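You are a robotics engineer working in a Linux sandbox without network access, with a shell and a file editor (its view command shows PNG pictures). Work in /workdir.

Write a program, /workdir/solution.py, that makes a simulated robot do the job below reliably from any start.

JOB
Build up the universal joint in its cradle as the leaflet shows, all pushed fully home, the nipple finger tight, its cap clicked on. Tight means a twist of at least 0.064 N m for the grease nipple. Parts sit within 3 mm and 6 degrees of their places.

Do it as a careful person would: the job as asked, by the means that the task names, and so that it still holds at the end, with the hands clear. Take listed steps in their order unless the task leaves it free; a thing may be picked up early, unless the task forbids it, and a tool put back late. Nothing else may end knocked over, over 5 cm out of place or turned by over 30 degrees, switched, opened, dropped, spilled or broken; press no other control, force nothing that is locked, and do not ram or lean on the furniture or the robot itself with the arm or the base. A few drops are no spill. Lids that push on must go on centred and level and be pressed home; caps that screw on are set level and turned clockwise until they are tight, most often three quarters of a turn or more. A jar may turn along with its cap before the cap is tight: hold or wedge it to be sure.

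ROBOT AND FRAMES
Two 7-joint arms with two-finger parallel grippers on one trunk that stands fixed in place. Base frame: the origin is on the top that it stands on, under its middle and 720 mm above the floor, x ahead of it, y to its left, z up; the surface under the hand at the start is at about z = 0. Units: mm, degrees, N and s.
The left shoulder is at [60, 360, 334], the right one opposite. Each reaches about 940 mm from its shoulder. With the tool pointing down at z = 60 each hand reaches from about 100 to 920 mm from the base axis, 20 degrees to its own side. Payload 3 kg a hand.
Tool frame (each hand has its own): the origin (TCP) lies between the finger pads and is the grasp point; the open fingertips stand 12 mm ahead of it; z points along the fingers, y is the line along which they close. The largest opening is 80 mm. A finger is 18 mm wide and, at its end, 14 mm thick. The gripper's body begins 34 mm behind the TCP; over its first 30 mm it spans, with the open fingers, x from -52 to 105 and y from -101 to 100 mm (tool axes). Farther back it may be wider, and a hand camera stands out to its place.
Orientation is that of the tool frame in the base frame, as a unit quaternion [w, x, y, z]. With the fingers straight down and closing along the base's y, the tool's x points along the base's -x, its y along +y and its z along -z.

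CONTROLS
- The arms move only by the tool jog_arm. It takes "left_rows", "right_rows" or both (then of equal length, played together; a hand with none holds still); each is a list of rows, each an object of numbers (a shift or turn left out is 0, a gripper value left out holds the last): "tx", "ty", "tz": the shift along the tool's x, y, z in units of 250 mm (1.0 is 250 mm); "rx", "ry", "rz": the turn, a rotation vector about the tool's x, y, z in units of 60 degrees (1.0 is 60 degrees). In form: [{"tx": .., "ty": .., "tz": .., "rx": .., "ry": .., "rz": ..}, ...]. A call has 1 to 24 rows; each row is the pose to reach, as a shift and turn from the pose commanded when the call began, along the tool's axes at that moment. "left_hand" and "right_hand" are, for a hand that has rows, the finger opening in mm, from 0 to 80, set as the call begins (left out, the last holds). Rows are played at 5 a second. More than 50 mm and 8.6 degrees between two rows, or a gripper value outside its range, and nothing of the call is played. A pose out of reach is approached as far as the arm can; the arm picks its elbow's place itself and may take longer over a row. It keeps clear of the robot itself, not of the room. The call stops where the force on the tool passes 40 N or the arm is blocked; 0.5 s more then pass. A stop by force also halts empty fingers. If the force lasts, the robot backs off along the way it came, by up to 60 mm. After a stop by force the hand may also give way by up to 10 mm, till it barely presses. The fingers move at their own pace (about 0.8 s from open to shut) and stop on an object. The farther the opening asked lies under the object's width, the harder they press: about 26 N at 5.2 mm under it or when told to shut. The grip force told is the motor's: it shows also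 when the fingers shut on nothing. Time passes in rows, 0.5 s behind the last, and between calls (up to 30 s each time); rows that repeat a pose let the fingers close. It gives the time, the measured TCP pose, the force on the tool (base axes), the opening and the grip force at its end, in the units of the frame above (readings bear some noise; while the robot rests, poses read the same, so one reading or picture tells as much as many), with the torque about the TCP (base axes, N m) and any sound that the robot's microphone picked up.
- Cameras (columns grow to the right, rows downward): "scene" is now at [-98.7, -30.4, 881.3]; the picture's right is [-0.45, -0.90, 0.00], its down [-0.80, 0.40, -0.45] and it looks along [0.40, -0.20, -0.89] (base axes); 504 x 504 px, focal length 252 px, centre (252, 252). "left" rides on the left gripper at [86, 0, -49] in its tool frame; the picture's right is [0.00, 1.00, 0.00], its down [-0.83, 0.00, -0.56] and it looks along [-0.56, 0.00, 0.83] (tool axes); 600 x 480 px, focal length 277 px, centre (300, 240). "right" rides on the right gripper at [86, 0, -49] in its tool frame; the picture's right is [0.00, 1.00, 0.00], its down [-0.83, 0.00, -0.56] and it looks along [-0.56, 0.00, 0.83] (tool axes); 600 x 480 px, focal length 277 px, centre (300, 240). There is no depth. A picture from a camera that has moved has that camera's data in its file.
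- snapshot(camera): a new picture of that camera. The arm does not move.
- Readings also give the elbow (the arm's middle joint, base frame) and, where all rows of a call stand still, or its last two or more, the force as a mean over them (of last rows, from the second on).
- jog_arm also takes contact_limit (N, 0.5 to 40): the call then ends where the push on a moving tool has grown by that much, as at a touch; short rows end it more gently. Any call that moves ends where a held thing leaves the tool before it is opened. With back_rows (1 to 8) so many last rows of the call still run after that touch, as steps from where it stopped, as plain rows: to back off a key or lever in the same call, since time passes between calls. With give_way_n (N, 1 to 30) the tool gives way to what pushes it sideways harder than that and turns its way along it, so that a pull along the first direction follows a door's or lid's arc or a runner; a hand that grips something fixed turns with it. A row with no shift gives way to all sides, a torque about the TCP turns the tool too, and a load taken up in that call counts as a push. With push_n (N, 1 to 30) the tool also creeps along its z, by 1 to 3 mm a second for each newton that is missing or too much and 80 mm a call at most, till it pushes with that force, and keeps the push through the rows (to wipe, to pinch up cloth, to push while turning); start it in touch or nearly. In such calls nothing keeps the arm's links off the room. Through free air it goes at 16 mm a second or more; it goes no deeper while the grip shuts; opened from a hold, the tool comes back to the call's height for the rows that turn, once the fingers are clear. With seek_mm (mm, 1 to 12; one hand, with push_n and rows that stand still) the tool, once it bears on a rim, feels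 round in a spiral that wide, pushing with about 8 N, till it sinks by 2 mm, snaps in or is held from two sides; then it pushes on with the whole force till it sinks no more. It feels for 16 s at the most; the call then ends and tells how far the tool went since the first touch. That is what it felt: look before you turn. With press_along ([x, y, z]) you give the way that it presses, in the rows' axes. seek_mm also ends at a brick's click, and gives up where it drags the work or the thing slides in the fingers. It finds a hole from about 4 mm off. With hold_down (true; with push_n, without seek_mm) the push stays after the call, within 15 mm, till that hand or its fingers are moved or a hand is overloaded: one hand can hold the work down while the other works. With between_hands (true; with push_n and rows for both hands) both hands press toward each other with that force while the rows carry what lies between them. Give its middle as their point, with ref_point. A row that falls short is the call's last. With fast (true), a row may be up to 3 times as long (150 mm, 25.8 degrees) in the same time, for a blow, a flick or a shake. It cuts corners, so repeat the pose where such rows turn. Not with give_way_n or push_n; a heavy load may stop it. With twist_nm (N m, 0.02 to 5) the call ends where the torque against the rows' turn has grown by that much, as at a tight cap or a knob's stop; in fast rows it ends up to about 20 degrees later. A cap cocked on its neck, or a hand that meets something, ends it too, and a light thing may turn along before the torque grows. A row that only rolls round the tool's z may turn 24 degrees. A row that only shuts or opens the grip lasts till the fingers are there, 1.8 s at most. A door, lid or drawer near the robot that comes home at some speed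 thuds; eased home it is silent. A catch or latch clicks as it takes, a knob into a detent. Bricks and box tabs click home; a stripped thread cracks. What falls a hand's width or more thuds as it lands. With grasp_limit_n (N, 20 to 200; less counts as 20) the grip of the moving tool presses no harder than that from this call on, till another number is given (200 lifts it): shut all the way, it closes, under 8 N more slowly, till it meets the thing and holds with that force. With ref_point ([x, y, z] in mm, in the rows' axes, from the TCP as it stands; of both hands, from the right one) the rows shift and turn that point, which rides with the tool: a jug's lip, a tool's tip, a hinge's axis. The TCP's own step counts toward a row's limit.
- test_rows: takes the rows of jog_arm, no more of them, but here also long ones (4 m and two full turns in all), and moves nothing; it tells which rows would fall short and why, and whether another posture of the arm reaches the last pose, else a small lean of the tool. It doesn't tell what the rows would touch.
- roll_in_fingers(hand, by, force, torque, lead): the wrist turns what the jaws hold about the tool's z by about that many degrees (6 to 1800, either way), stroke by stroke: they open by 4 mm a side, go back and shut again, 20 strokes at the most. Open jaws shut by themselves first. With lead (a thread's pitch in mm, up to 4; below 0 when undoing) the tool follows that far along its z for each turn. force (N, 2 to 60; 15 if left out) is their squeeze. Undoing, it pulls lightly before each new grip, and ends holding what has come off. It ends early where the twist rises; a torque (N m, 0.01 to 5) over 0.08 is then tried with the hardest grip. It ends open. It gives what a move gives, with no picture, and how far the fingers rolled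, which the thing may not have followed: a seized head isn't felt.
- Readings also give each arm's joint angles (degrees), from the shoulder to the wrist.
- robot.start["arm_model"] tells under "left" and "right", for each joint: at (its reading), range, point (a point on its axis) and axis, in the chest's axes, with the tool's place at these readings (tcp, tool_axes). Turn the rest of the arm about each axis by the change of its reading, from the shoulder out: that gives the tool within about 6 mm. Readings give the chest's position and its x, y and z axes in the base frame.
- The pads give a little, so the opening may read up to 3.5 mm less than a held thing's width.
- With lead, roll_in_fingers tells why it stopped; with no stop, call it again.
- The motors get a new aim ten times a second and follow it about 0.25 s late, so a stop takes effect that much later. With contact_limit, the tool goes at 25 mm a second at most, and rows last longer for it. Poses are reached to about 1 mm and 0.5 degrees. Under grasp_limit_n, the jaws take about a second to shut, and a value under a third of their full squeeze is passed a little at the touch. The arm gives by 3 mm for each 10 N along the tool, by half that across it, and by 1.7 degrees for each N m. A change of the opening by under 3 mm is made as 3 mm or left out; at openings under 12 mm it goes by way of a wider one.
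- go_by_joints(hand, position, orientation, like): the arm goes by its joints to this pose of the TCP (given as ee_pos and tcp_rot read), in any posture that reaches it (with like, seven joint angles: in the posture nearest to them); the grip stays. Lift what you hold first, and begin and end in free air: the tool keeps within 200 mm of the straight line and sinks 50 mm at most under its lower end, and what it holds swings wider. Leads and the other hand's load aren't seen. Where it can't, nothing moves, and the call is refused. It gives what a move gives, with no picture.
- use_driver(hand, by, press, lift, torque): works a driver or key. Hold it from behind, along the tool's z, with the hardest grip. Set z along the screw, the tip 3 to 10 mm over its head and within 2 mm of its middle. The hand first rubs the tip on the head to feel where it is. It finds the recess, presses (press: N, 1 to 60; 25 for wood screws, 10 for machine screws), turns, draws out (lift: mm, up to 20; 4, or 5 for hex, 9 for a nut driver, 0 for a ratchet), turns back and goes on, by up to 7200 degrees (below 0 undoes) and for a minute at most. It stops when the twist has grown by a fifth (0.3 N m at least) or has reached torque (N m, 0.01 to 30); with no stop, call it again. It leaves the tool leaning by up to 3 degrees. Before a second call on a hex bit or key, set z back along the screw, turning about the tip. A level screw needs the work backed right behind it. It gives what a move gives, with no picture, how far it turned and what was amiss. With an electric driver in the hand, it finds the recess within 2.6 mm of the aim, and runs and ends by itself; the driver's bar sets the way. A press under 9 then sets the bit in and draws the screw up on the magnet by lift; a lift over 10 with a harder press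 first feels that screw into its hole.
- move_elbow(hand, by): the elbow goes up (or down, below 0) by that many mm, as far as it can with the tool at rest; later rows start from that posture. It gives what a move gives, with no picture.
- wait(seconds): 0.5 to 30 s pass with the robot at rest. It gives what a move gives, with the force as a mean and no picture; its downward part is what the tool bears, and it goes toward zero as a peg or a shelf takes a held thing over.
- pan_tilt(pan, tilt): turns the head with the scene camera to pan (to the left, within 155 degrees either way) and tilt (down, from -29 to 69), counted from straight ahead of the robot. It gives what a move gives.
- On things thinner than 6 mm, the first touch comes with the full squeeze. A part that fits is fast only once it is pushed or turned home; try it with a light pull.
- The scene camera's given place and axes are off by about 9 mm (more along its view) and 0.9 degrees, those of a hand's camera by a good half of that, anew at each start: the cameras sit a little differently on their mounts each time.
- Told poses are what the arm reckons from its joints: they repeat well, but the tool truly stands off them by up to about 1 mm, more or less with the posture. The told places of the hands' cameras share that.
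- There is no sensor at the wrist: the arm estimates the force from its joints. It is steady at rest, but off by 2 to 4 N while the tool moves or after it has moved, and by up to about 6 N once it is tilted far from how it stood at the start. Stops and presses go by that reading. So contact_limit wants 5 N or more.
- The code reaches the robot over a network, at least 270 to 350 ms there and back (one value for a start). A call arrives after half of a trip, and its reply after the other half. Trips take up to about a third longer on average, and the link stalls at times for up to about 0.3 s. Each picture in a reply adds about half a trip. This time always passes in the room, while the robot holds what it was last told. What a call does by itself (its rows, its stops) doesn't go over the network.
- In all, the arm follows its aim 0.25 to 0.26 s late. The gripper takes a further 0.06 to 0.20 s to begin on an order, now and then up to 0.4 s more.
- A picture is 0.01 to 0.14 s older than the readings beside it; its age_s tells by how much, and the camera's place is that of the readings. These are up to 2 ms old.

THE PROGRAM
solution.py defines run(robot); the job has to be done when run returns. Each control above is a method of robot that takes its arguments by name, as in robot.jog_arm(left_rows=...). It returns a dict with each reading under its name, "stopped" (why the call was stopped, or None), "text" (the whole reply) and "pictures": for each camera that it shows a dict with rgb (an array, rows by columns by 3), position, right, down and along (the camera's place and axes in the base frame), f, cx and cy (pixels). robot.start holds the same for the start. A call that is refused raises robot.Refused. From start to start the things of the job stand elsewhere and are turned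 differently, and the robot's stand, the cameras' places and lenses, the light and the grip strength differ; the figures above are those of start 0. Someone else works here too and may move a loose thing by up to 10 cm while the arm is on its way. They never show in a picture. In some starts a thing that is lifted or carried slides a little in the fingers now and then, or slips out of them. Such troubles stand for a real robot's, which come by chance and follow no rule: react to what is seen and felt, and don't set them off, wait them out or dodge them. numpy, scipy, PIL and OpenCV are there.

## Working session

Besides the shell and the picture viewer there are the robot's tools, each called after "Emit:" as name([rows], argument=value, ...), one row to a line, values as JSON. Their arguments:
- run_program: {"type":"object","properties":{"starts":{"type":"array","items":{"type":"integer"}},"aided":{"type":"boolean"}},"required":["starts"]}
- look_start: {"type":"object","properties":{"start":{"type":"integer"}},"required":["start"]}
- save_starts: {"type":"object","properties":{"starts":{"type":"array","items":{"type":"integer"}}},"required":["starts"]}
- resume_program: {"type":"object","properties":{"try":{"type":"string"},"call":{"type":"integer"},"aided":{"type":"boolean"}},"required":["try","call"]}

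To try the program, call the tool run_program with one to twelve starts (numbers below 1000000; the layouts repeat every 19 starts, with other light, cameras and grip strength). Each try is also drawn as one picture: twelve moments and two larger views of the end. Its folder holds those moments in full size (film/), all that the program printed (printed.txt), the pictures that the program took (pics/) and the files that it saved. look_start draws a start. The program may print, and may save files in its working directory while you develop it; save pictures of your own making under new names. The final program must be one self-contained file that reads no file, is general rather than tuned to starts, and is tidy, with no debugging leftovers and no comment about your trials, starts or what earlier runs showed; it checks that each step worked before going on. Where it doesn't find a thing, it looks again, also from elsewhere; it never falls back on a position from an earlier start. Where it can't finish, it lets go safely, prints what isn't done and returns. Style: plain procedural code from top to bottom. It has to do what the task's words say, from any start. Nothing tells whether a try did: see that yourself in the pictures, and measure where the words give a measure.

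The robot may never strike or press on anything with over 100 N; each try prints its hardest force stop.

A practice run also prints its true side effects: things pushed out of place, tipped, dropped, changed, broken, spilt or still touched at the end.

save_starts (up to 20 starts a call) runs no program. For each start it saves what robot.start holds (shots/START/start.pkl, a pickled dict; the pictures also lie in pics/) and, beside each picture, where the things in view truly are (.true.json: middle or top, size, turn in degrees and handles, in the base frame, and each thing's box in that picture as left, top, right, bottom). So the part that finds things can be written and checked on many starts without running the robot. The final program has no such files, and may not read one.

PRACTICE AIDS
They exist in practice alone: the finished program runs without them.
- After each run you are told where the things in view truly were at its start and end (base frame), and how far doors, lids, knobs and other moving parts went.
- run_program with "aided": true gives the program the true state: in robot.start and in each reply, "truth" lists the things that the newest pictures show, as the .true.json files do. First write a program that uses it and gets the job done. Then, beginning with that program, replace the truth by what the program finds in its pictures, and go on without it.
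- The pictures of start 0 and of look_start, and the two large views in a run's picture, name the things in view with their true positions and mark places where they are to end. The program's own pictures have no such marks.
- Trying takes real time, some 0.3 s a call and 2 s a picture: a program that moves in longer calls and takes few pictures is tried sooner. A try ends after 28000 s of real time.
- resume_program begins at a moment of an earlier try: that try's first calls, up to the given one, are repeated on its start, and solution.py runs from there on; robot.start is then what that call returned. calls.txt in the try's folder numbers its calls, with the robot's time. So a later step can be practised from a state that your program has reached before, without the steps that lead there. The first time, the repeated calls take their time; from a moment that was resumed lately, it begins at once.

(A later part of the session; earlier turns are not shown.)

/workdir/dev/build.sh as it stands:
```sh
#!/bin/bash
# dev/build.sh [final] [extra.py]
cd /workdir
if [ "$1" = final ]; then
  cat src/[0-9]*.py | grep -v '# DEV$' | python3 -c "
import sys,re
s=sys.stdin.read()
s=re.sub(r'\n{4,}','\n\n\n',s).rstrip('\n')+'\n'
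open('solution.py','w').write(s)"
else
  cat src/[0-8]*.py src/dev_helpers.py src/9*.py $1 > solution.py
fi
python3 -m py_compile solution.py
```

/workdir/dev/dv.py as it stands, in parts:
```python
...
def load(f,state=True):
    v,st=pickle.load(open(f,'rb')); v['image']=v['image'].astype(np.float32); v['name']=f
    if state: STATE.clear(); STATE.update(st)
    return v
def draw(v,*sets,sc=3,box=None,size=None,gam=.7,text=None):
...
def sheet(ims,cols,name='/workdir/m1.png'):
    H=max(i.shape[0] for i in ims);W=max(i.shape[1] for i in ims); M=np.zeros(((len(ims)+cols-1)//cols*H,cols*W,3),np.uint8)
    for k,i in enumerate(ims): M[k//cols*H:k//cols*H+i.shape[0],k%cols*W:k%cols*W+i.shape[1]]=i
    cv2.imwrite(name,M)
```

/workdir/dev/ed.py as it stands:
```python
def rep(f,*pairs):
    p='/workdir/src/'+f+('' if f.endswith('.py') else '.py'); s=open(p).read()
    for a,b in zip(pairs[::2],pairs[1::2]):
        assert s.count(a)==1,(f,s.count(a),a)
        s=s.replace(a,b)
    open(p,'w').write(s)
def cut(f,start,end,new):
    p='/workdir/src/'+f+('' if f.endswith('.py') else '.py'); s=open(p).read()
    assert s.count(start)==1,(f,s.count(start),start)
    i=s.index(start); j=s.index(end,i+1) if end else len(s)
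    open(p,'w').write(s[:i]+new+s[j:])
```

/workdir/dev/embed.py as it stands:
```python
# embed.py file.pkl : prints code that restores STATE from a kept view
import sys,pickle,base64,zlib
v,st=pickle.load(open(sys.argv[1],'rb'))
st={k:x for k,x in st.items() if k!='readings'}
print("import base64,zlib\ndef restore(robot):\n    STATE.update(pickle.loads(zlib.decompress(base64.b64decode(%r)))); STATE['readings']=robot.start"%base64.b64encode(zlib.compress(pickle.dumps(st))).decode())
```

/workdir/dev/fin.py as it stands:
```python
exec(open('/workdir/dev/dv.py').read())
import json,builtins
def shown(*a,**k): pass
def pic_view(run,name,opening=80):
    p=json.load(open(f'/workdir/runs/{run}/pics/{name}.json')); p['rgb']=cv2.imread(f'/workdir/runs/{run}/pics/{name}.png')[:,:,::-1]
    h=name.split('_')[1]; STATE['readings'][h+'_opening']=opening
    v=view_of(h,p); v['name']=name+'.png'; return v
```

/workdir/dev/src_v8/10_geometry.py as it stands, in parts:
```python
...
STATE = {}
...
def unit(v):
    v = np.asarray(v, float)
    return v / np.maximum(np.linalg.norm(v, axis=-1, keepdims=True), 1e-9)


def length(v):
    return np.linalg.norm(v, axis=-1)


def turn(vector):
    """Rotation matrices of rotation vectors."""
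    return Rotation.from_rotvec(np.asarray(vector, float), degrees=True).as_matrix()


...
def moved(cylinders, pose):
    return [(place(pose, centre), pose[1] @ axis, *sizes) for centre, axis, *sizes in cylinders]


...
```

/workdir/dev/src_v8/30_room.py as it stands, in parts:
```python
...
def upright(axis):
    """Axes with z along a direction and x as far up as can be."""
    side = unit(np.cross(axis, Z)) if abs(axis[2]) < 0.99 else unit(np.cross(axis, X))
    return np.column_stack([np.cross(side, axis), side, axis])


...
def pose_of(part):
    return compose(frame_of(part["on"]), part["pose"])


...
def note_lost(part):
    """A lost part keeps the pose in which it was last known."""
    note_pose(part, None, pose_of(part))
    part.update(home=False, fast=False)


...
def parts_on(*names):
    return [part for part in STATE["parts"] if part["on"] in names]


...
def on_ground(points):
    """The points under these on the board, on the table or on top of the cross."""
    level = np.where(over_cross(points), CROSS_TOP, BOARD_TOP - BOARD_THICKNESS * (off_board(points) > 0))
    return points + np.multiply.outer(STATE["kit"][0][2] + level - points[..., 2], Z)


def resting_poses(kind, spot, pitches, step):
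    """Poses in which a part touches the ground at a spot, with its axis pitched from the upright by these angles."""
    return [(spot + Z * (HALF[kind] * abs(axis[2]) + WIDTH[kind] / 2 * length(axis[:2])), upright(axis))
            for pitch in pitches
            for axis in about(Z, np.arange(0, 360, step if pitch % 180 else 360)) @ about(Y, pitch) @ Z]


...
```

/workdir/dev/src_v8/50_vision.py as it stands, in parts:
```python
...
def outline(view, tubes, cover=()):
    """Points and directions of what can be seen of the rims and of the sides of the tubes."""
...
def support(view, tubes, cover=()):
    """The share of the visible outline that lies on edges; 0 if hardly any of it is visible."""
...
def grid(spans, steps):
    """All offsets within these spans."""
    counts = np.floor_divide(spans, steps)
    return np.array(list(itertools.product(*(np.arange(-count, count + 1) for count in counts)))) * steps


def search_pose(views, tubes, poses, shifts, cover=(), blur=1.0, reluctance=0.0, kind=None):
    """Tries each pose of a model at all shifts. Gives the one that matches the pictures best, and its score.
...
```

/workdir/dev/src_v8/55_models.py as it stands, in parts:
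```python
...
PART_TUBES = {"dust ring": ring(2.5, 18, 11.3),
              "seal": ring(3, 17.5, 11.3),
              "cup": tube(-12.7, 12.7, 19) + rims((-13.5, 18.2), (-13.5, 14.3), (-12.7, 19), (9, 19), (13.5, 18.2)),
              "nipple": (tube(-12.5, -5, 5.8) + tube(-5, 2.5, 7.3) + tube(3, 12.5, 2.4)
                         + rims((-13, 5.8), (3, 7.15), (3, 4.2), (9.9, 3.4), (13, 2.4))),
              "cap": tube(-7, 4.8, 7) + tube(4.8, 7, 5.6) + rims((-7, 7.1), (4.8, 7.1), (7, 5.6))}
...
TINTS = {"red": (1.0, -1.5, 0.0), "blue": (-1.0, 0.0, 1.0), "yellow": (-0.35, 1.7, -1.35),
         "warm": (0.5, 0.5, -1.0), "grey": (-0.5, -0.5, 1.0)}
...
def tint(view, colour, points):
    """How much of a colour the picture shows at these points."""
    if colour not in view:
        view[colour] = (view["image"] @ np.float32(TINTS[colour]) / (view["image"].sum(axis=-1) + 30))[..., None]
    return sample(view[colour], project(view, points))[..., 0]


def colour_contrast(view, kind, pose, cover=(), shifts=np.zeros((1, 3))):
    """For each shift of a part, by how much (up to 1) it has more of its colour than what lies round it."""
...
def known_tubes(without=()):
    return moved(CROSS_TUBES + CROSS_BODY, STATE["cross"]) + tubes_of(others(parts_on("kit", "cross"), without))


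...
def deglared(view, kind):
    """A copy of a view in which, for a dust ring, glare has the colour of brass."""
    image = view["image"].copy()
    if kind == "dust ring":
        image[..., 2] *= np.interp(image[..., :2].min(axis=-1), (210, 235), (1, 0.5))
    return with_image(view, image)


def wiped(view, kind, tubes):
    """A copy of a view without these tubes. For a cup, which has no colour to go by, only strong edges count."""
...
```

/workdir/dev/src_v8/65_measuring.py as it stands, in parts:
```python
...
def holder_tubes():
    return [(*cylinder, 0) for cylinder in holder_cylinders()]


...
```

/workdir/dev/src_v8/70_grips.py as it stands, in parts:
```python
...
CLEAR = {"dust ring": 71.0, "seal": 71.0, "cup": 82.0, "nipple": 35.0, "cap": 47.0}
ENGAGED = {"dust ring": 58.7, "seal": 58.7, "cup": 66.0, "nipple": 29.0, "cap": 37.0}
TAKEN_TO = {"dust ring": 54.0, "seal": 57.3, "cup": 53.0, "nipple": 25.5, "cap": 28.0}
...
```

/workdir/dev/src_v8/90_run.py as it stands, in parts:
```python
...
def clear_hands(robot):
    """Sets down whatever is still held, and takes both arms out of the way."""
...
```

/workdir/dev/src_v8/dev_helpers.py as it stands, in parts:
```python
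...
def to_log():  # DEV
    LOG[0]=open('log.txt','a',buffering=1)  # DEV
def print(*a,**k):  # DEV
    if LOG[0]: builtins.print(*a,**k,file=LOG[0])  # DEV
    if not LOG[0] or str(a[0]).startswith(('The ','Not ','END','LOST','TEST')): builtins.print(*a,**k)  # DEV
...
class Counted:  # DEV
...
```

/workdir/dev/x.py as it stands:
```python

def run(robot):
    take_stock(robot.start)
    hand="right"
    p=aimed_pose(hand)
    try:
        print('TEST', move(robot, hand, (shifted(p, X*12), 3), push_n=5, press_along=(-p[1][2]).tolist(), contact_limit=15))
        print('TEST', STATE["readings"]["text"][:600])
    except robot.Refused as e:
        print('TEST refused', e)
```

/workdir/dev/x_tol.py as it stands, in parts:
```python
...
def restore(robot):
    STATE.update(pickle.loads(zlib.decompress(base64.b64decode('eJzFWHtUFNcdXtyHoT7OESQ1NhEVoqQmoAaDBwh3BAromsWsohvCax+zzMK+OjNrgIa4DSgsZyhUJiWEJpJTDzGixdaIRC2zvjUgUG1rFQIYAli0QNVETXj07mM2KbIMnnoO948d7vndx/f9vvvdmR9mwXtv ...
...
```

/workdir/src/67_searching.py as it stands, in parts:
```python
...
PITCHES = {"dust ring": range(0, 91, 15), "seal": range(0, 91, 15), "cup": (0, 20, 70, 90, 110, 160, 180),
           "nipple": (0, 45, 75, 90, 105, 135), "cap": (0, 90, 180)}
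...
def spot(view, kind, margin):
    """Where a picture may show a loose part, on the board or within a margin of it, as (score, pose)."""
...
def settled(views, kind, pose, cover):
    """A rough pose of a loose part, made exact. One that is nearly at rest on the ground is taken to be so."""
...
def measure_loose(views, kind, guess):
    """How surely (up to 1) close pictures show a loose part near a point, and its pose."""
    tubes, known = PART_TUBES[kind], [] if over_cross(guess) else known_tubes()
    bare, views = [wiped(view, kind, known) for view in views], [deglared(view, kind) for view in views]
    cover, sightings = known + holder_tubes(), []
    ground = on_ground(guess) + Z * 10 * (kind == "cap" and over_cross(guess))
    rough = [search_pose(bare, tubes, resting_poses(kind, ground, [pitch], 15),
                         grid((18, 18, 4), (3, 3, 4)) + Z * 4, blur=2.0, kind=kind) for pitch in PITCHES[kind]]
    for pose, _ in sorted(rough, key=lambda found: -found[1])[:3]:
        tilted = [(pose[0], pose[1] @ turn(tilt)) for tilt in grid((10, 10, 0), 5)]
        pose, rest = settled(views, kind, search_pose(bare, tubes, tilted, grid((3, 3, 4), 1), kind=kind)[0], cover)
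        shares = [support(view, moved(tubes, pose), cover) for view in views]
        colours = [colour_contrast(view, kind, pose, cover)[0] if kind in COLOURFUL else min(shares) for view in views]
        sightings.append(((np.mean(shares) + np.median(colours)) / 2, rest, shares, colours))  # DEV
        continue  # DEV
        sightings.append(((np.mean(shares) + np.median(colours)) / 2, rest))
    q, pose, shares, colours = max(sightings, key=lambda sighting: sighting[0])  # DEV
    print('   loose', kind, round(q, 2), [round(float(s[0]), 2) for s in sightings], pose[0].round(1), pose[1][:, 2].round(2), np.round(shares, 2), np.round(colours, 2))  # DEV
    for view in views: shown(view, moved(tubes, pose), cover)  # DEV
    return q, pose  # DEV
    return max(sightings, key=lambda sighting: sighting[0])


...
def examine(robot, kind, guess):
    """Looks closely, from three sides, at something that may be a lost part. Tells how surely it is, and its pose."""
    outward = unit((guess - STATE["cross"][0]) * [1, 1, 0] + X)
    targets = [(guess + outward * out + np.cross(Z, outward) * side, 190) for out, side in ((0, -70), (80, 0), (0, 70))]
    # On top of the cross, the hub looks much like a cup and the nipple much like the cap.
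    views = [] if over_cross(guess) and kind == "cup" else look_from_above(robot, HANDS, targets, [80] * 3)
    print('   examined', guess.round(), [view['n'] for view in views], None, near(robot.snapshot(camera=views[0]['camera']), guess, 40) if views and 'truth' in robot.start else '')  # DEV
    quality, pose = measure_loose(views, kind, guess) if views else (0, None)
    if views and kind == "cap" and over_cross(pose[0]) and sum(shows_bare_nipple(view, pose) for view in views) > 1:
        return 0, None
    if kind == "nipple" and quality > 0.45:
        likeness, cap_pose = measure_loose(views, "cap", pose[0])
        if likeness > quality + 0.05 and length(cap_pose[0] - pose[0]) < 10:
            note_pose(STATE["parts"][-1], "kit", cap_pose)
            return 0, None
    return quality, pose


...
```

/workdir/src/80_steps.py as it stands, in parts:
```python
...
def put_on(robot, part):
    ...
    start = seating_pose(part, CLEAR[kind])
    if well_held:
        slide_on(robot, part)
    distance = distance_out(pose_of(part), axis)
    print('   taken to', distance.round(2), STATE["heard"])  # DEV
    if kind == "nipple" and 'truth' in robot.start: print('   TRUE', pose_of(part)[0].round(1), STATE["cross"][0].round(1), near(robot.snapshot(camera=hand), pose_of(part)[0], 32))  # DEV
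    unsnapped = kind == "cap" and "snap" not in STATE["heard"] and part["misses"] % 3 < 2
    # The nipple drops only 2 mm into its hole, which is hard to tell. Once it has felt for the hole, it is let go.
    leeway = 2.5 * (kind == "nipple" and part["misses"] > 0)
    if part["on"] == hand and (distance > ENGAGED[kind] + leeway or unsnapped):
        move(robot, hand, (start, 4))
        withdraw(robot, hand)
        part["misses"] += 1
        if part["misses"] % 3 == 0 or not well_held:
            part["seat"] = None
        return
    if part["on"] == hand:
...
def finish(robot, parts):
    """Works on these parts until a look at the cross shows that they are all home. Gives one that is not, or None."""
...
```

```bash
cd /workdir; cat > dev/e.py <<'EOF'
exec(open('/workdir/dev/ed.py').read())
rep('55_models', '''        view[colour] = (view["image"] @ np.float32(TINTS[colour]) / (view["image"].sum(axis=-1) + 30))[..., None]
''', '''        image = view["image"]
        if colour == "red":  # Glare turns a seal pink, so its white is taken out.
            image = image - 1.4 * np.maximum(image.min(axis=-1, keepdims=True) - 80, 0)
        view[colour] = (image @ np.float32(TINTS[colour]) / (image.sum(axis=-1) + 30))[..., None]
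''')
rep('70_grips', '"nipple": 29.0, "cap": 37.0}', '"nipple": 29.8, "cap": 37.0}')
rep('80_steps', 'leeway = 2.5 * (', 'leeway = 2.2 * (')
EOF
python3 dev/e.py; cat > dev/t_red.py <<'EOF'
exec(open('/workdir/dev/fin.py').read())
import re
def both(v,pose,cover):
    v.pop('red',None); new=colour_contrast(v,'seal',pose,cover)[0]
    v['red']=(v["image"] @ np.float32(TINTS['red']) / (v["image"].sum(axis=-1) + 30))[..., None]
    old=colour_contrast(v,'seal',pose,cover)[0]; v.pop('red'); return round(float(old),2),round(float(new),2)
load('/workdir/runs/047_start4015/v034.pkl')
pose=(np.array([329.1,-77.,23.8]),upright(unit([0.47,0,0.88])))
builtins.print([both(pic_view('046_start4015',n),pose,holder_tubes()) for n in ['182_left','184_left','186_left','214_right','219_right','228_right','264_right']])
for run in sorted(glob.glob('/workdir/runs/04[57]_*')):
    out=[]
    for m in list(re.finditer(r'(resting|seated) v(\d+) seal',open(run+'/log.txt',errors='ignore').read()))[:6]:
        n=int(m[2]); load(f'{run}/v{n+1:03d}.pkl'); after=dict(STATE); v=load(f'{run}/v{n:03d}.pkl')
        if m[1]=='seated': STATE.update(after); ps=[p for p in parts_on('cross') if p['kind']=='seal']
        else: ps=[p for p in parts_on('kit') if p['kind']=='seal']
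        if not ps: continue
        p=min(ps,key=lambda p: length(pose_of(p)[0]-v['tool'][0]))
        out.append((m[1][0],*both(v,pose_of(p),known_tubes([p])+holder_tubes())))
    builtins.print(run[-4:],out)
EOF
timeout 100 python3 dev/t_red.py
cat > dev/t_4021.py <<'EOF'
exec(open('/workdir/dev/fin.py').read())
load('/workdir/runs/047_start4021/v078.pkl')
note_lost(STATE['parts'][-2])
R='046_start4021'; ims=[]
for n in ['390_left','394_left','433_right','437_right','442_right']:
    v=pic_view(R,n); f=spot(v,'nipple',300); builtins.print(n,[(round(float(s),2),p[0].round().tolist()) for s,p in spot.last[:5]])
for names,g in ((['451_left','453_left','455_left'],(552,-180,10)),(['451_left','453_left','455_left'],(555,-264,10))):
    vs=[pic_view(R,n) for n in names]
    for kind in ('nipple','cap'):
        q,pose=measure_loose(vs,kind,np.array(g,float))
        ims+=[draw(v,outline(v,moved(PART_TUBES[kind],pose))[0],size=260) for v in vs]
sheet(ims,6)
EOF
timeout 200 python3 dev/t_4021.py
```

```text
[(0.28, 0.58), (0.45, 0.59), (0.45, 0.7), (0.49, 0.67), (0.34, 0.67), (0.41, 0.67), (0.44, 0.72)]
3040 [('r', 0.75, 0.79), ('s', 0.98, 0.98), ('s', 0.34, 0.34), ('r', 0.75, 0.78), ('s', 0.84, 0.97), ('s', 0.81, 0.82)]
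3042 [('r', 0.8, 0.81), ('s', 1.0, 1.0), ('s', 0.37, 0.37), ('r', 0.81, 0.82), ('s', 0.86, 0.93), ('s', 0.8, 0.81)]
3043 [('r', 0.83, 0.83), ('s', 1.0, 1.0), ('s', 0.34, 0.34), ('r', 0.85, 0.85), ('s', 0.84, 0.93), ('s', 0.8, 0.81)]
3044 [('r', 0.89, 0.89), ('s', 1.0, 1.0), ('s', 0.43, 0.43), ('r', 0.84, 0.84), ('s', 0.83, 0.92), ('s', 0.8, 0.81)]
3045 [('r', 0.85, 0.87), ('s', 0.98, 0.98), ('s', 0.33, 0.33), ('r', 0.81, 0.81), ('s', 0.85, 0.89), ('s', 0.8, 0.82)]
3046 [('r', 0.66, 0.71), ('s', 0.98, 0.98), ('s', 0.39, 0.39), ('r', 0.7, 0.72), ('s', 0.81, 0.93), ('s', 0.69, 0.7)]
3047 [('r', 0.91, 0.91), ('s', 0.92, 0.92), ('s', 0.42, 0.42), ('r', 0.88, 0.89), ('s', 0.84, 0.87), ('s', 0.78, 0.78)]
3049 [('r', 0.1, 0.1), ('s', 0.93, 0.96), ('s', 0.38, 0.38), ('r', 0.09, 0.09), ('s', 0.77, 0.85), ('s', 0.78, 0.8)]
3054 [('r', 0.77, 0.77), ('s', 1.0, 1.0), ('s', 0.41, 0.41), ('r', 0.72, 0.72), ('s', 0.86, 0.87), ('s', 0.83, 0.83)]
3055 [('r', 0.77, 0.77), ('s', 0.93, 0.94), ('s', 0.45, 0.45), ('r', 0.7, 0.72), ('s', 0.83, 0.9), ('s', 0.77, 0.78)]
3056 [('r', 0.77, 0.77), ('s', 0.99, 0.99), ('s', 0.38, 0.38), ('r', 0.75, 0.75), ('s', 0.83, 0.89), ('s', 0.81, 0.81)]
3057 [('r', 0.85, 0.85), ('s', 0.97, 0.98), ('s', 0.38, 0.38), ('r', 0.89, 0.89), ('s', 0.89, 0.95), ('s', 0.8, 0.81)]
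4013 [('r', 0.87, 0.87), ('s', 0.93, 0.94), ('s', 0.37, 0.37), ('r', 0.83, 0.85), ('s', 0.83, 0.92), ('s', 0.77, 0.78)]
4015 [('r', 0.71, 0.73), ('s', 0.92, 0.92), ('s', 0.36, 0.36), ('r', 0.58, 0.67), ('s', 0.68, 0.82), ('s', 0.8, 0.81)]
4021 [('r', 0.73, 0.73), ('s', 0.98, 0.98), ('s', 0.47, 0.47), ('r', 0.76, 0.76), ('s', 0.95, 0.95), ('s', 0.59, 0.59)]
390_left [(1.11, [542.0, -171.0, 13.0]), (1.09, [542.0, -171.0, 13.0]), (1.09, [542.0, -171.0, 13.0]), (1.07, [542.0, -171.0, 13.0]), (0.79, [550.0, -267.0, 13.0])]
394_left [(1.02, [548.0, -167.0, 8.0]), (1.01, [548.0, -167.0, 8.0]), (1.01, [548.0, -167.0, 8.0]), (0.99, [548.0, -167.0, 8.0]), (0.59, [552.0, -265.0, 8.0])]
433_right [(0.87, [544.0, -171.0, 13.0]), (0.83, [548.0, -167.0, 8.0]), (0.82, [548.0, -167.0, 8.0]), (0.78, [550.0, -169.0, 8.0]), (0.72, [554.0, -263.0, 8.0])]
437_right [(1.21, [544.0, -167.0, 13.0]), (1.17, [544.0, -167.0, 13.0]), (1.16, [546.0, -167.0, 13.0]), (0.98, [548.0, -171.0, 8.0]), (0.6, [558.0, -263.0, 8.0])]
442_right [(0.97, [540.0, -169.0, 8.0]), (0.97, [550.0, -165.0, 8.0]), (0.96, [540.0, -169.0, 8.0]), (0.93, [550.0, -167.0, 8.0]), (0.48, [554.0, -263.0, 8.0])]
   loose nipple 0.69 [0.67, 0.69, 0.67] [ 544.2 -168.2   13.1] [0. 0. 1.] [0.47 0.44 0.38] [0.93 0.96 0.95]
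   loose cap 0.79 [0.77, 0.79, 0.77] [ 544.6 -168.8    7.4] [ 0.14 -0.1   0.99] [0.65 0.62 0.53] [0.99 0.98 0.92]
   loose nipple 0.78 [0.76, 0.76, 0.78] [ 553.8 -264.3    7.6] [0.45 0.89 0.  ] [0.8  0.76 0.84] [0.77 0.76 0.63]
   loose cap 0.69 [0.64, 0.62, 0.69] [ 552.3 -265.8    7.1] [-0.93 -0.36  0.  ] [0.69 0.76 0.64] [0.74 0.68 0.56]
```

View /workdir/m1.png

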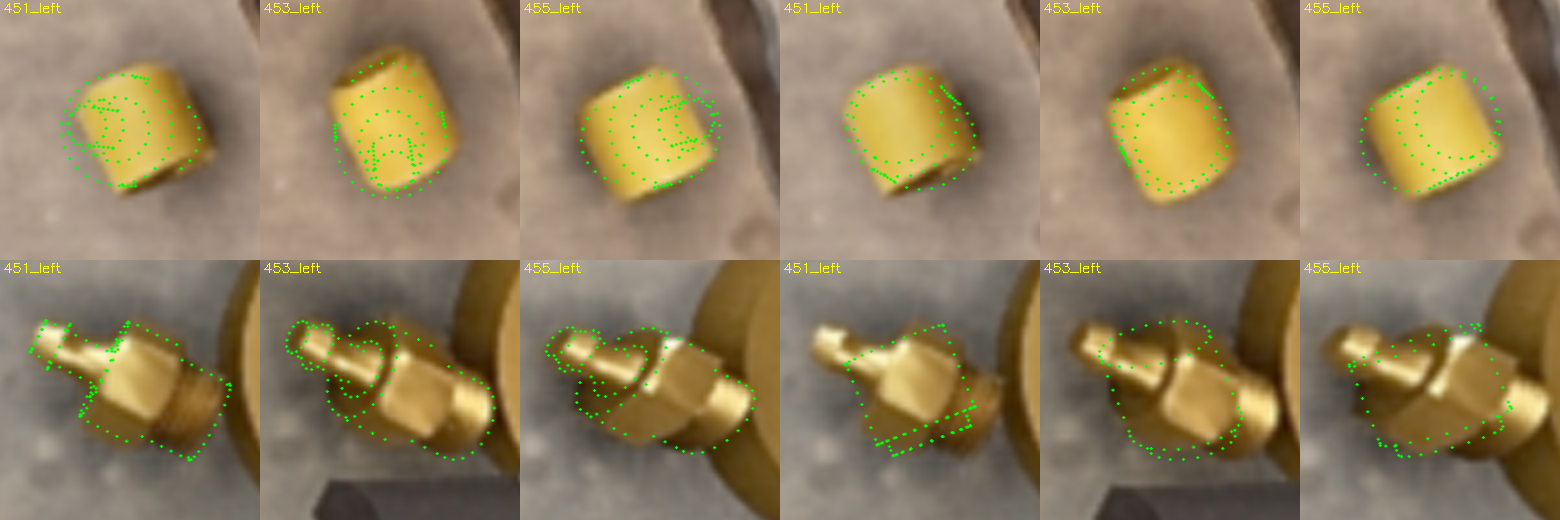

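```bash
cd /workdir; cat > dev/t_4021b.py <<'EOF'
exec(open('/workdir/dev/fin.py').read())
load('/workdir/runs/047_start4021/v078.pkl')
note_lost(STATE['parts'][-2])
R='046_start4021'; ims=[]
vs=[pic_view(R,n) for n in ['451_left','453_left','455_left']]
kind='cap'; guess=np.array([544,-168,10.])
tubes, known = PART_TUBES[kind], known_tubes()
bare=[wiped(v,kind,known) for v in vs]; cover=known+holder_tubes()
for rest in resting_poses(kind,on_ground(guess),[90],30):
    pose,sc=search_pose(bare,tubes,[rest],grid((18, 18, 4), (3, 3, 4)) + Z * 4, blur=2.0, kind=kind)
    tilted = [(pose[0], pose[1] @ turn(tilt)) for tilt in grid((10, 10, 0), 5)]
    p2,s2=search_pose(bare, tubes, tilted, grid((3, 3, 4), 1), kind=kind)
    p3,r=settled(vs,kind,p2,cover)
    sh=[support(view, moved(tubes, p3), cover) for view in vs]; co=[colour_contrast(view, kind, p3, cover)[0] for view in vs]
    builtins.print(rest[1][:,2].round(2),round(sc,2),round(s2,2),p3[0].round(1),p3[1][:,2].round(2),np.round(sh,2),np.round(co,2),round((np.mean(sh)+np.median(co))/2,2))
    ims+=[draw(v,outline(v,moved(PART_TUBES[kind],p3))[0],size=130) for v in vs]
sheet(ims,9)
EOF
timeout 200 python3 dev/t_4021b.py
```

```text
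[1. 0. 0.] 1.8 2.29 [ 544.5 -168.7    6.6] [-0.9  -0.44  0.04] [0.78 0.61 0.72] [1. 1. 1.] 0.85
[0.87 0.5  0.  ] 2.18 2.53 [ 544.5 -168.7    6.5] [-0.89 -0.46  0.04] [0.78 0.65 0.75] [1. 1. 1.] 0.86
[0.5  0.87 0.  ] 1.77 2.09 [ 545.2 -168.4    6.9] [-0.76 -0.64  0.13] [0.56 0.52 0.56] [0.96 0.99 0.98] 0.76
[0. 1. 0.] 2.04 2.5 [ 544.8 -168.1    5.1] [-0.27  0.96 -0.04] [0.73 0.49 0.51] [0.93 0.93 0.96] 0.76
[-0.5   0.87  0.  ] 2.4 2.66 [ 543.9 -168.5    6.2] [-0.37  0.93 -0.03] [0.71 0.53 0.53] [0.89 0.97 0.95] 0.77
[-0.87  0.5   0.  ] 1.77 2.1 [ 543.7 -169.7    5.8] [-0.73  0.65 -0.22] [0.5  0.49 0.6 ] [0.84 0.87 0.96] 0.7
[-1.  0.  0.] 1.92 2.39 [ 544.6 -168.7    7.1] [-0.96 -0.28 -0.06] [0.68 0.67 0.66] [1.   0.99 0.99] 0.83
[-0.87 -0.5   0.  ] 2.24 2.63 [ 543.7 -169.2    6.7] [-0.89 -0.43 -0.16] [0.89 0.7  0.64] [0.97 1.   0.99] 0.87
[-0.5  -0.87  0.  ] 1.76 2.13 [ 544.1 -168.8    7.3] [-0.73 -0.67 -0.09] [0.67 0.6  0.61] [0.94 0.99 0.99] 0.81
[-0. -1.  0.] 2.04 2.48 [ 544.2 -169.4    5.5] [ 0.37 -0.92 -0.14] [0.81 0.64 0.61] [0.96 0.96 0.91] 0.83
[ 0.5  -0.87  0.  ] 2.33 2.72 [ 544.4 -169.3    7. ] [ 0.43 -0.88 -0.18] [0.74 0.75 0.58] [0.98 0.96 0.89] 0.83
[ 0.87 -0.5   0.  ] 1.7 2.09 [ 543.9 -168.8    5.1] [ 0.67 -0.73 -0.13] [0.65 0.62 0.62] [0.91 0.94 0.9 ] 0.77
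```

View /workdir/m1.png

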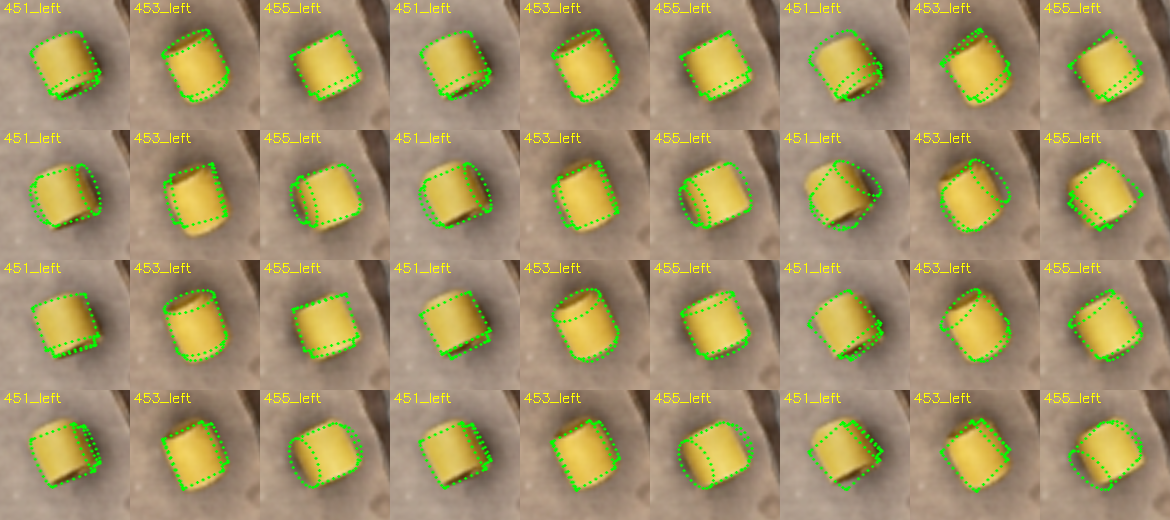

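```bash
cd /workdir; cat > dev/e.py <<'EOF'
exec(open('/workdir/dev/ed.py').read())
rep('67_searching', '''    rough = [search_pose(bare, tubes, resting_poses(kind, ground, [pitch], 15),
                         grid((18, 18, 4), (3, 3, 4)) + Z * 4, blur=2.0, kind=kind) for pitch in PITCHES[kind]]
    for pose, _ in sorted(rough, key=lambda found: -found[1])[:3]:
''', '''    groups = [resting_poses(kind, ground, [pitch], 15) for pitch in PITCHES[kind]]
    if kind == "cap":  # On its side it has much the same outline after a quarter turn, so both ways are followed up.
        groups[1:2] = [groups[1][k:k + 6] + groups[1][k + 12:k + 18] for k in (0, 6)]
    rough = [search_pose(bare, tubes, poses, grid((18, 18, 4), (3, 3, 4)) + Z * 4, blur=2.0, kind=kind)
             for poses in groups]
    for pose, _ in sorted(rough, key=lambda found: -found[1])[:3 + (kind == "cap")]:
''')
EOF
python3 dev/e.py; cat > dev/t_nc.py <<'EOF'
exec(open('/workdir/dev/fin.py').read())
cases=[('045_start3043',[116,117,118],(434,-336,26)),('038_start1048',[107,108,109],(456,-241,29)),('035_start30',[131,132,133],(287,-247,122)),
 ('046',['451_left','453_left','455_left'],(555,-264,10)),('046',['451_left','453_left','455_left'],(552,-180,10)),('045_start3046',[88,89,90],(309,-310,25)),('045_start3043',[128,129,130],(179,-320,11)),('045_start3049',[87,88,89],(404,-352,25))]
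for run,ns,g in cases[int(sys.argv[1])::2]:
    if run=='046':
        load('/workdir/runs/047_start4021/v078.pkl'); note_lost(STATE['parts'][-2]); vs=[pic_view('046_start4021',n) for n in ns]
    else: vs=[load(f'/workdir/runs/{run}/v{n:03d}.pkl') for n in ns]
    builtins.print(run,g)
    q,pose=measure_loose(vs,'nipple',np.array(g,float))
    q,pose=measure_loose(vs,'cap',pose[0])
EOF
(OMP_NUM_THREADS=1 timeout 200 python3 dev/t_nc.py 0 > /tmp/a0 2>&1 &  OMP_NUM_THREADS=1 timeout 200 python3 dev/t_nc.py 1 > /tmp/a1 2>&1; wait); cat /tmp/a0 /tmp/a1
```

```text
045_start3043 (434, -336, 26)
   loose nipple 0.9 [0.9, 0.7, 0.57] [ 434.  -336.3   33.7] [-0.01 -0.    1.  ] [0.85 0.83 0.84] [0.78 0.95 0.97]
   loose cap 0.92 [0.92, 0.88, 0.68, 0.75] [ 434.1 -335.9   29.6] [ 0.04  0.08 -1.  ] [1.   0.73 0.97] [0.8  0.96 0.94]
035_start30 (287, -247, 122)
   loose nipple 0.89 [0.89, 0.57, 0.66] [ 287.3 -246.2  125.2] [0. 0. 1.] [0.9  0.86 0.9 ] [0.9  0.88 0.91]
   loose cap 0.9 [0.9, 0.81, 0.74, 0.72] [ 286.9 -246.7  119.2] [ 0.  0. -1.] [0.89 0.98 0.92] [0.86 0.82 0.95]
046 (552, -180, 10)
   loose nipple 0.69 [0.67, 0.69, 0.67] [ 544.2 -168.2   13.1] [0. 0. 1.] [0.47 0.44 0.38] [0.93 0.96 0.95]
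   loose cap 0.86 [0.79, 0.79, 0.75, 0.86] [ 543.7 -169.2    6.6] [-0.89 -0.43 -0.16] [0.88 0.71 0.62] [0.97 1.   0.99]
045_start3043 (179, -320, 11)
   loose nipple 0.71 [0.71, 0.62, 0.62] [ 180.8 -317.3    9.6] [ 0.18 -0.12  0.98] [0.37 0.43 0.5 ] [0.95 0.99 1.  ]
   loose cap 0.87 [0.87, 0.86, 0.63, 0.61] [ 179.9 -316.4    7.7] [0. 0. 1.] [0.65 0.79 0.75] [1. 1. 1.]
038_start1048 (456, -241, 29)
   loose nipple 0.91 [0.91, 0.7, 0.67] [ 457.4 -239.    28.6] [0. 0. 1.] [0.88 0.82 0.89] [0.79 0.95 0.95]
   loose cap 0.92 [0.92, 0.89, 0.72, 0.78] [ 456.9 -239.1   22.6] [ 0.  0. -1.] [0.91 0.94 0.88] [0.78 0.95 0.93]
046 (555, -264, 10)
   loose nipple 0.78 [0.76, 0.76, 0.78] [ 553.8 -264.3    7.6] [0.45 0.89 0.  ] [0.8  0.76 0.84] [0.77 0.76 0.63]
   loose cap 0.71 [0.67, 0.71, 0.65, 0.5] [ 552.3 -265.9    7.1] [-0.94 -0.34  0.  ] [0.68 0.78 0.68] [0.76 0.7  0.57]
045_start3046 (309, -310, 25)
   loose nipple 0.64 [0.64, 0.58, 0.58] [ 308.8 -311.1   28. ] [0. 0. 1.] [0.42 0.46 0.53] [0.8  0.81 0.81]
   loose cap 0.8 [0.8, 0.74, 0.67, 0.69] [ 308.8 -311.1   22. ] [0. 0. 1.] [0.78 0.8  0.85] [0.8  0.82 0.78]
045_start3049 (404, -352, 25)
   loose nipple 0.64 [0.64, 0.61, 0.61] [ 404.6 -350.9   22.6] [ 0.04 -0.03  1.  ] [0.4  0.32 0.43] [0.99 0.9  0.89]
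   loose cap 0.85 [0.85, 0.85, 0.74, 0.71] [ 404.5 -350.7   21.8] [0. 0. 1.] [0.85 0.76 0.8 ] [0.98 0.91 0.9 ]
```

```bash
cd /workdir; sed -i 's/likeness > quality + 0.05/likeness > quality + 0.09/' src/67_searching.py; head -3 runs/046_start4012/calls.txt; grep -av " s \(jog_arm\|snapshot\|go_by_joints\|test_rows\)$" runs/046_start4012/calls.txt runs/046_start4027/calls.txt | head; cd runs/046_start4012/pics; ls *.png | wc -l; python3 /workdir/dev/mont.py /workdir/m1.png 11 0.28 $(ls *.png | sed -n 8,128p); cd ../../046_start4027/pics;  ls *.png | wc -l; python3 /workdir/dev/mont.py /workdir/m2.png 11 0.28 $(ls *.png | sed -n 8,106p)
```

```text
1 4.4 s go_by_joints
2 6.1 s go_by_joints
3 8.1 s go_by_joints
runs/046_start4012/calls.txt:493 1162.5 s roll_in_fingers
runs/046_start4012/calls.txt:494 1208.1 s roll_in_fingers
runs/046_start4027/calls.txt:389 895.2 s roll_in_fingers
runs/046_start4027/calls.txt:390 940.2 s roll_in_fingers
131
108
```

View /workdir/m1.png

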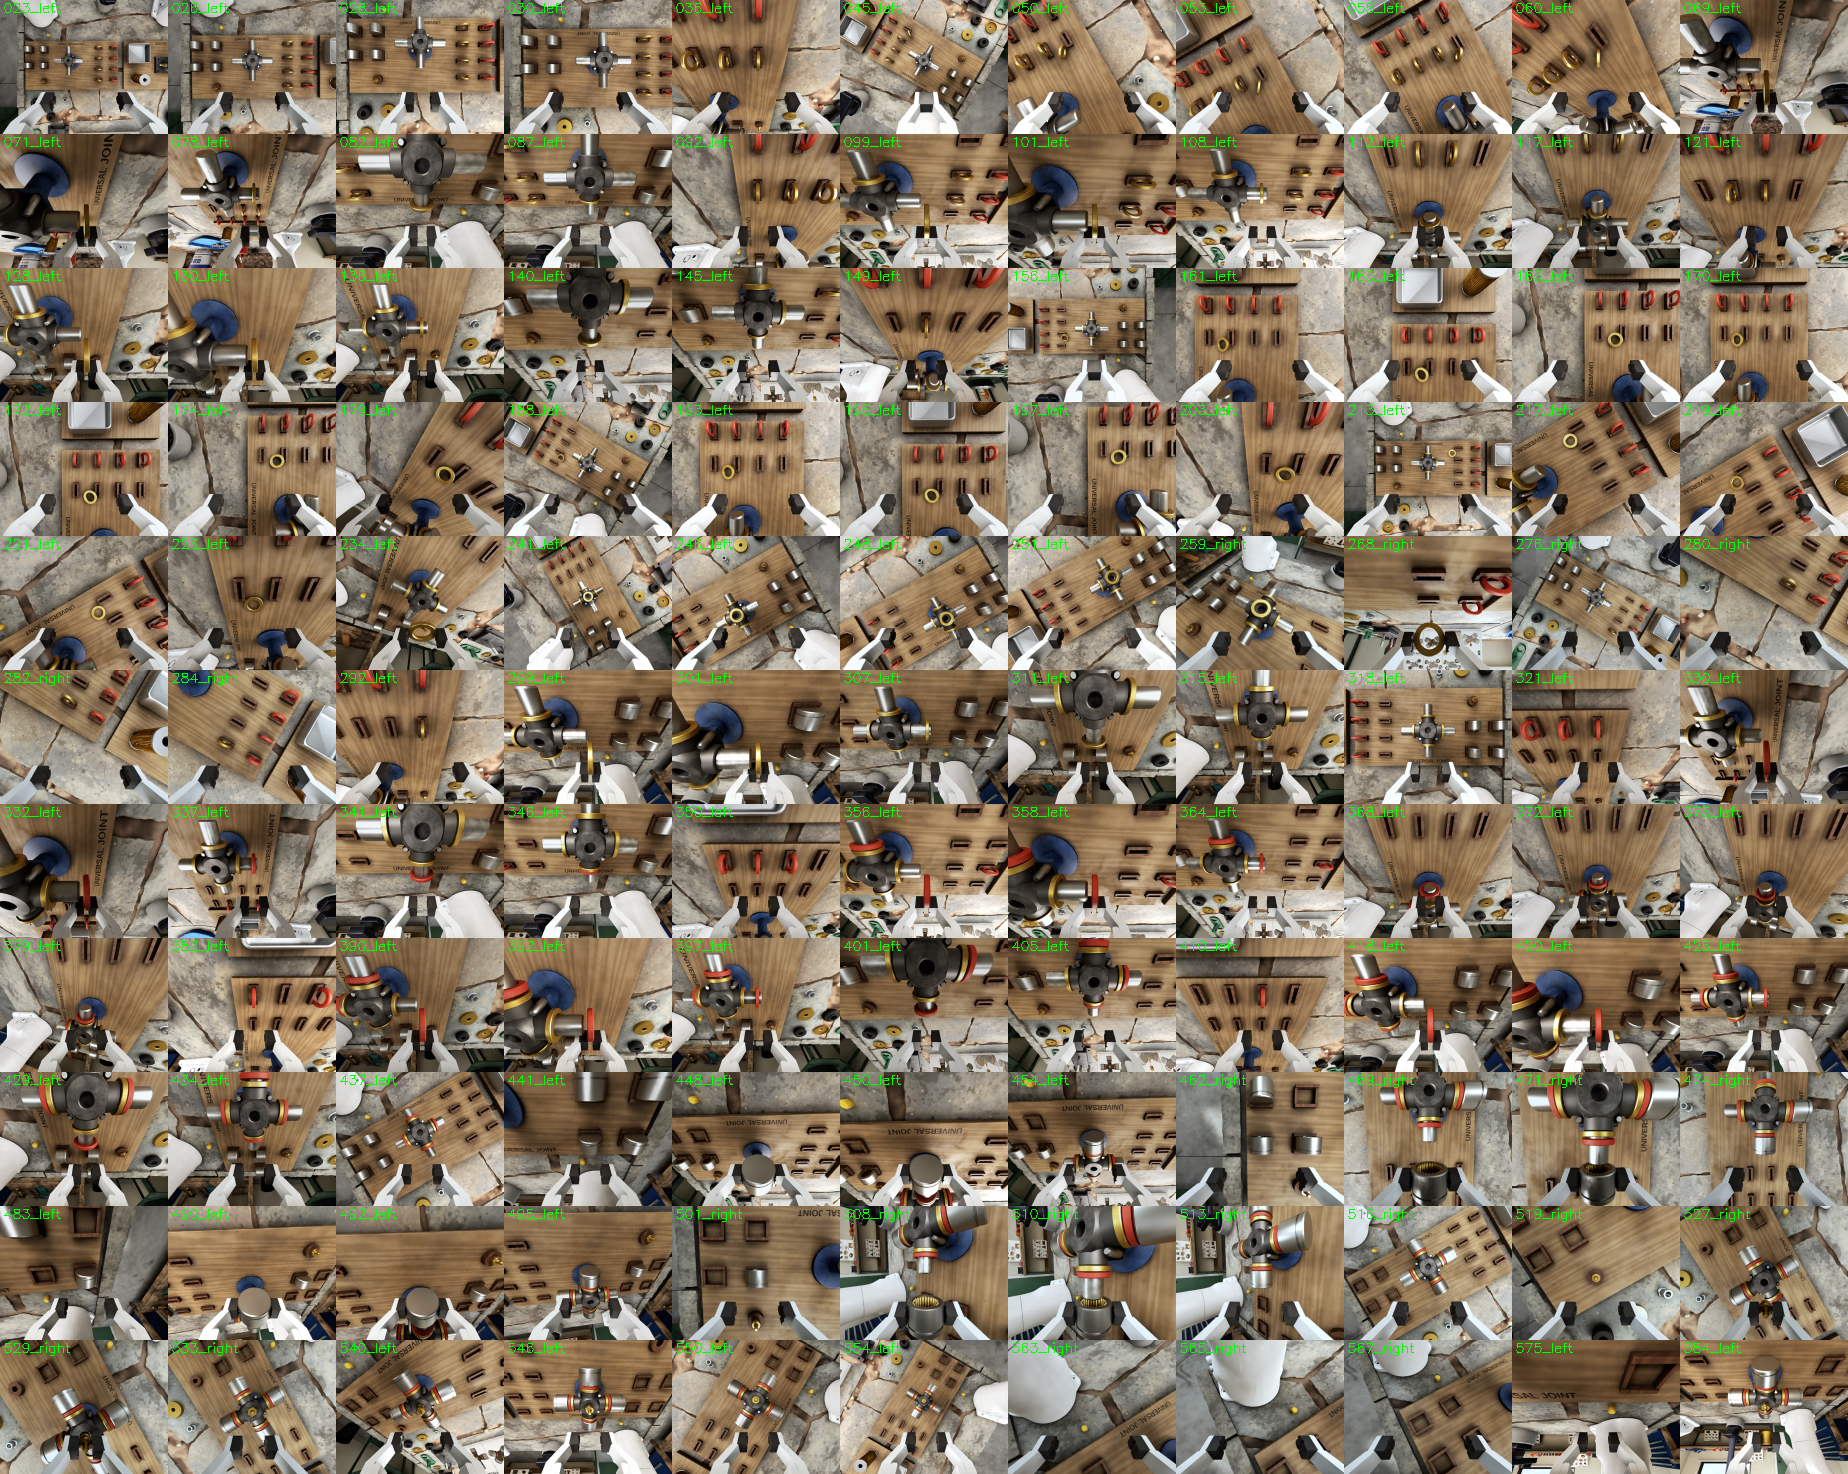

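View /workdir/m2.png

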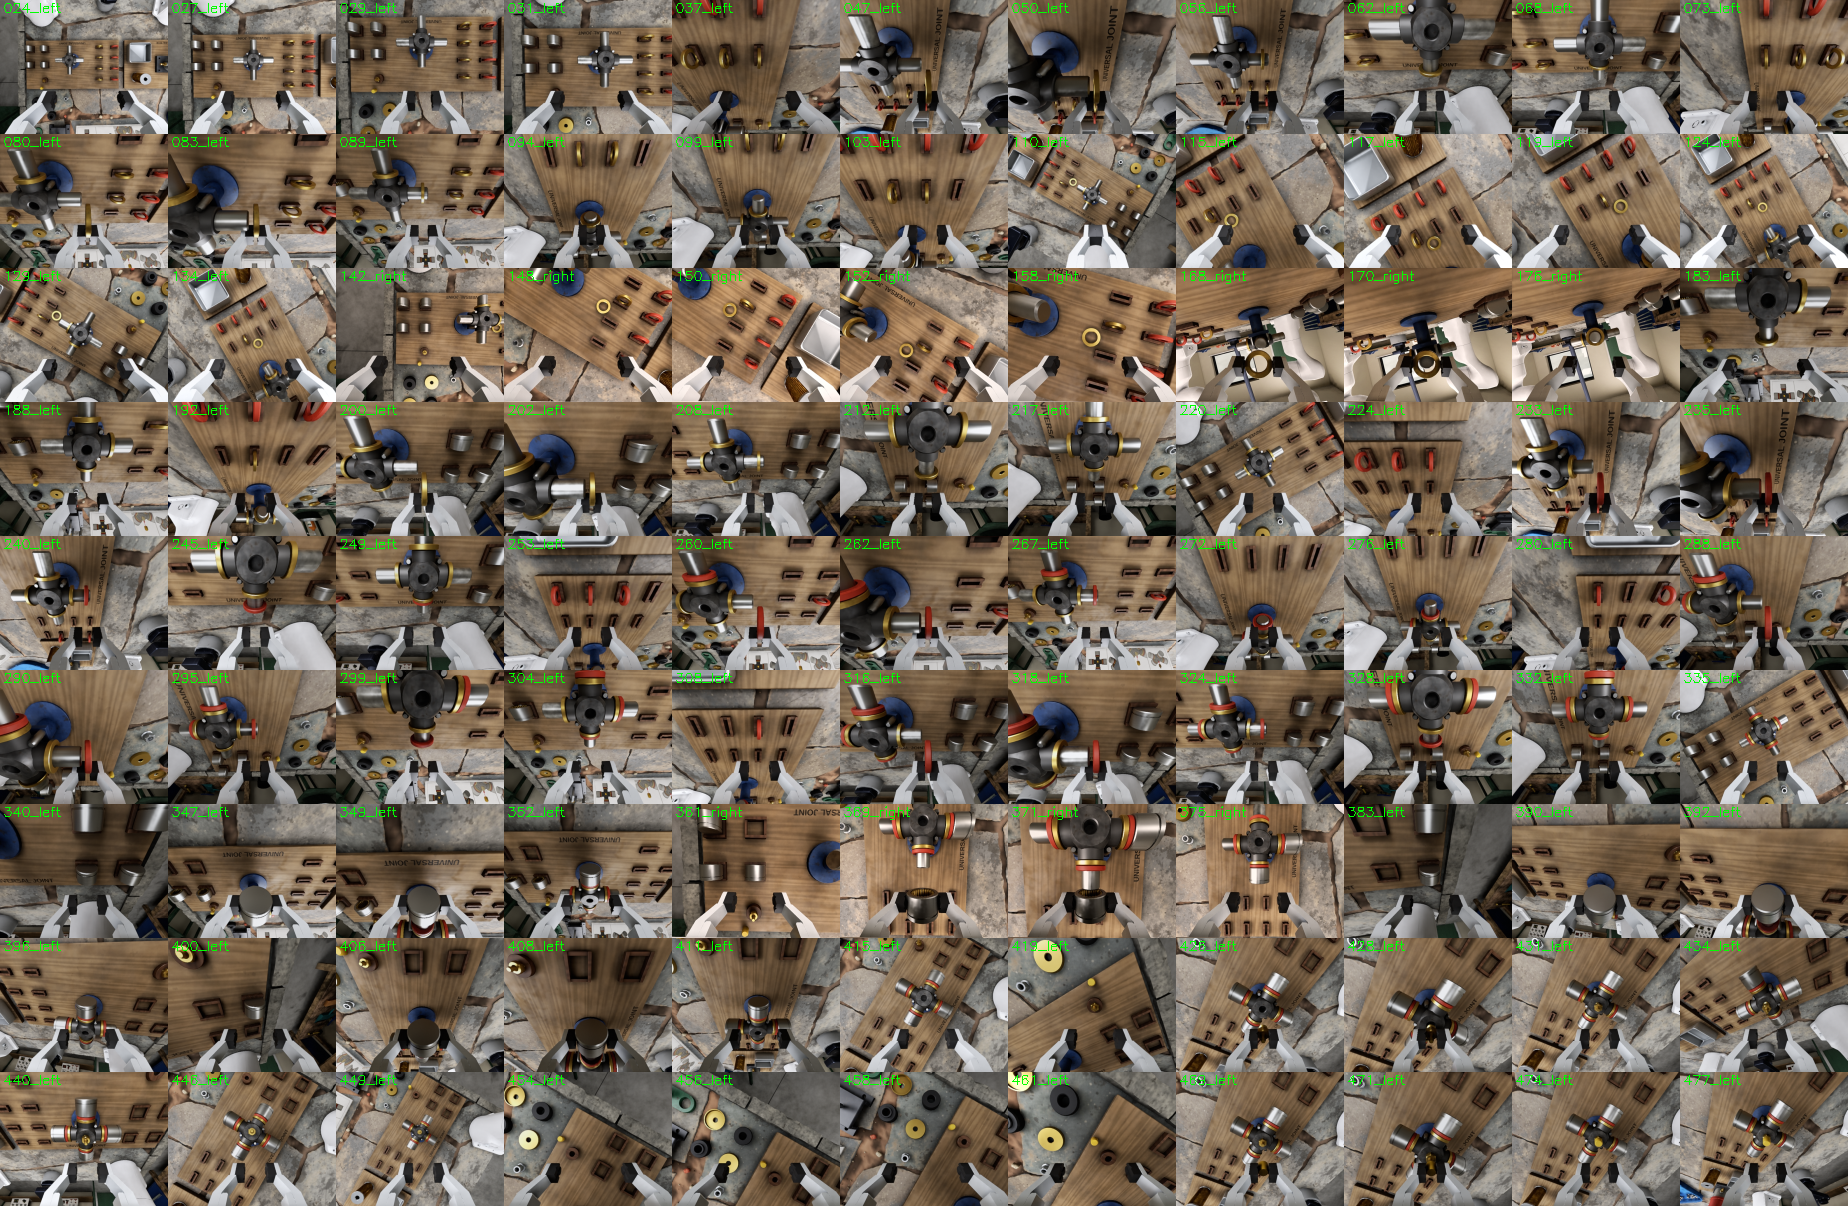

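```bash
cd /workdir; python3 dev/embed.py runs/047_start4021/v078.pkl > dev/x.py; cut -c1-160 dev/x.py; cat >> dev/x.py <<'EOF'
def run(robot):
    robot = Counted(robot); to_log()
    restore(robot); STATE["aim"]={}
    note_lost(STATE["parts"][-2]); STATE["parts"][-2]["seat"]=Z
    due=STATE["parts"][:-1]
    failed=finish(robot,due)
    print('TEST nipple', failed and failed["kind"], STATE["readings"]["t"])
    if not failed:
        cap=STATE["parts"][-1]; cap["goal"]=Z; note_lost(cap)
        failed=finish(robot,STATE["parts"])
        print('TEST cap', failed and failed["kind"], STATE["readings"]["t"])
    clear_hands(robot)
EOF
dev/build.sh dev/x.py; sed -n 316,328p runs/046_start4021/calls.txt
```

```text
import base64,zlib
def restore(robot):
    STATE.update(pickle.loads(zlib.decompress(base64.b64decode('eJylmHlcE2cax0dIIipFRD+VrbpC21XrKooidEnKDMYuSir1wAsRG0hgAoHEZGJBXI14cHRArFNhsQKy4okWoVLWgBOUAlIU
316 645.3 s snapshot
317 651.6 s go_by_joints
318 652.0 s test_rows
319 652.4 s snapshot
320 656.3 s jog_arm
321 658.1 s jog_arm
322 660.2 s jog_arm
323 661.8 s go_by_joints
324 664.4 s go_by_joints
325 664.8 s test_rows
326 665.1 s snapshot
327 674.9 s go_by_joints
328 676.5 s go_by_joints
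```

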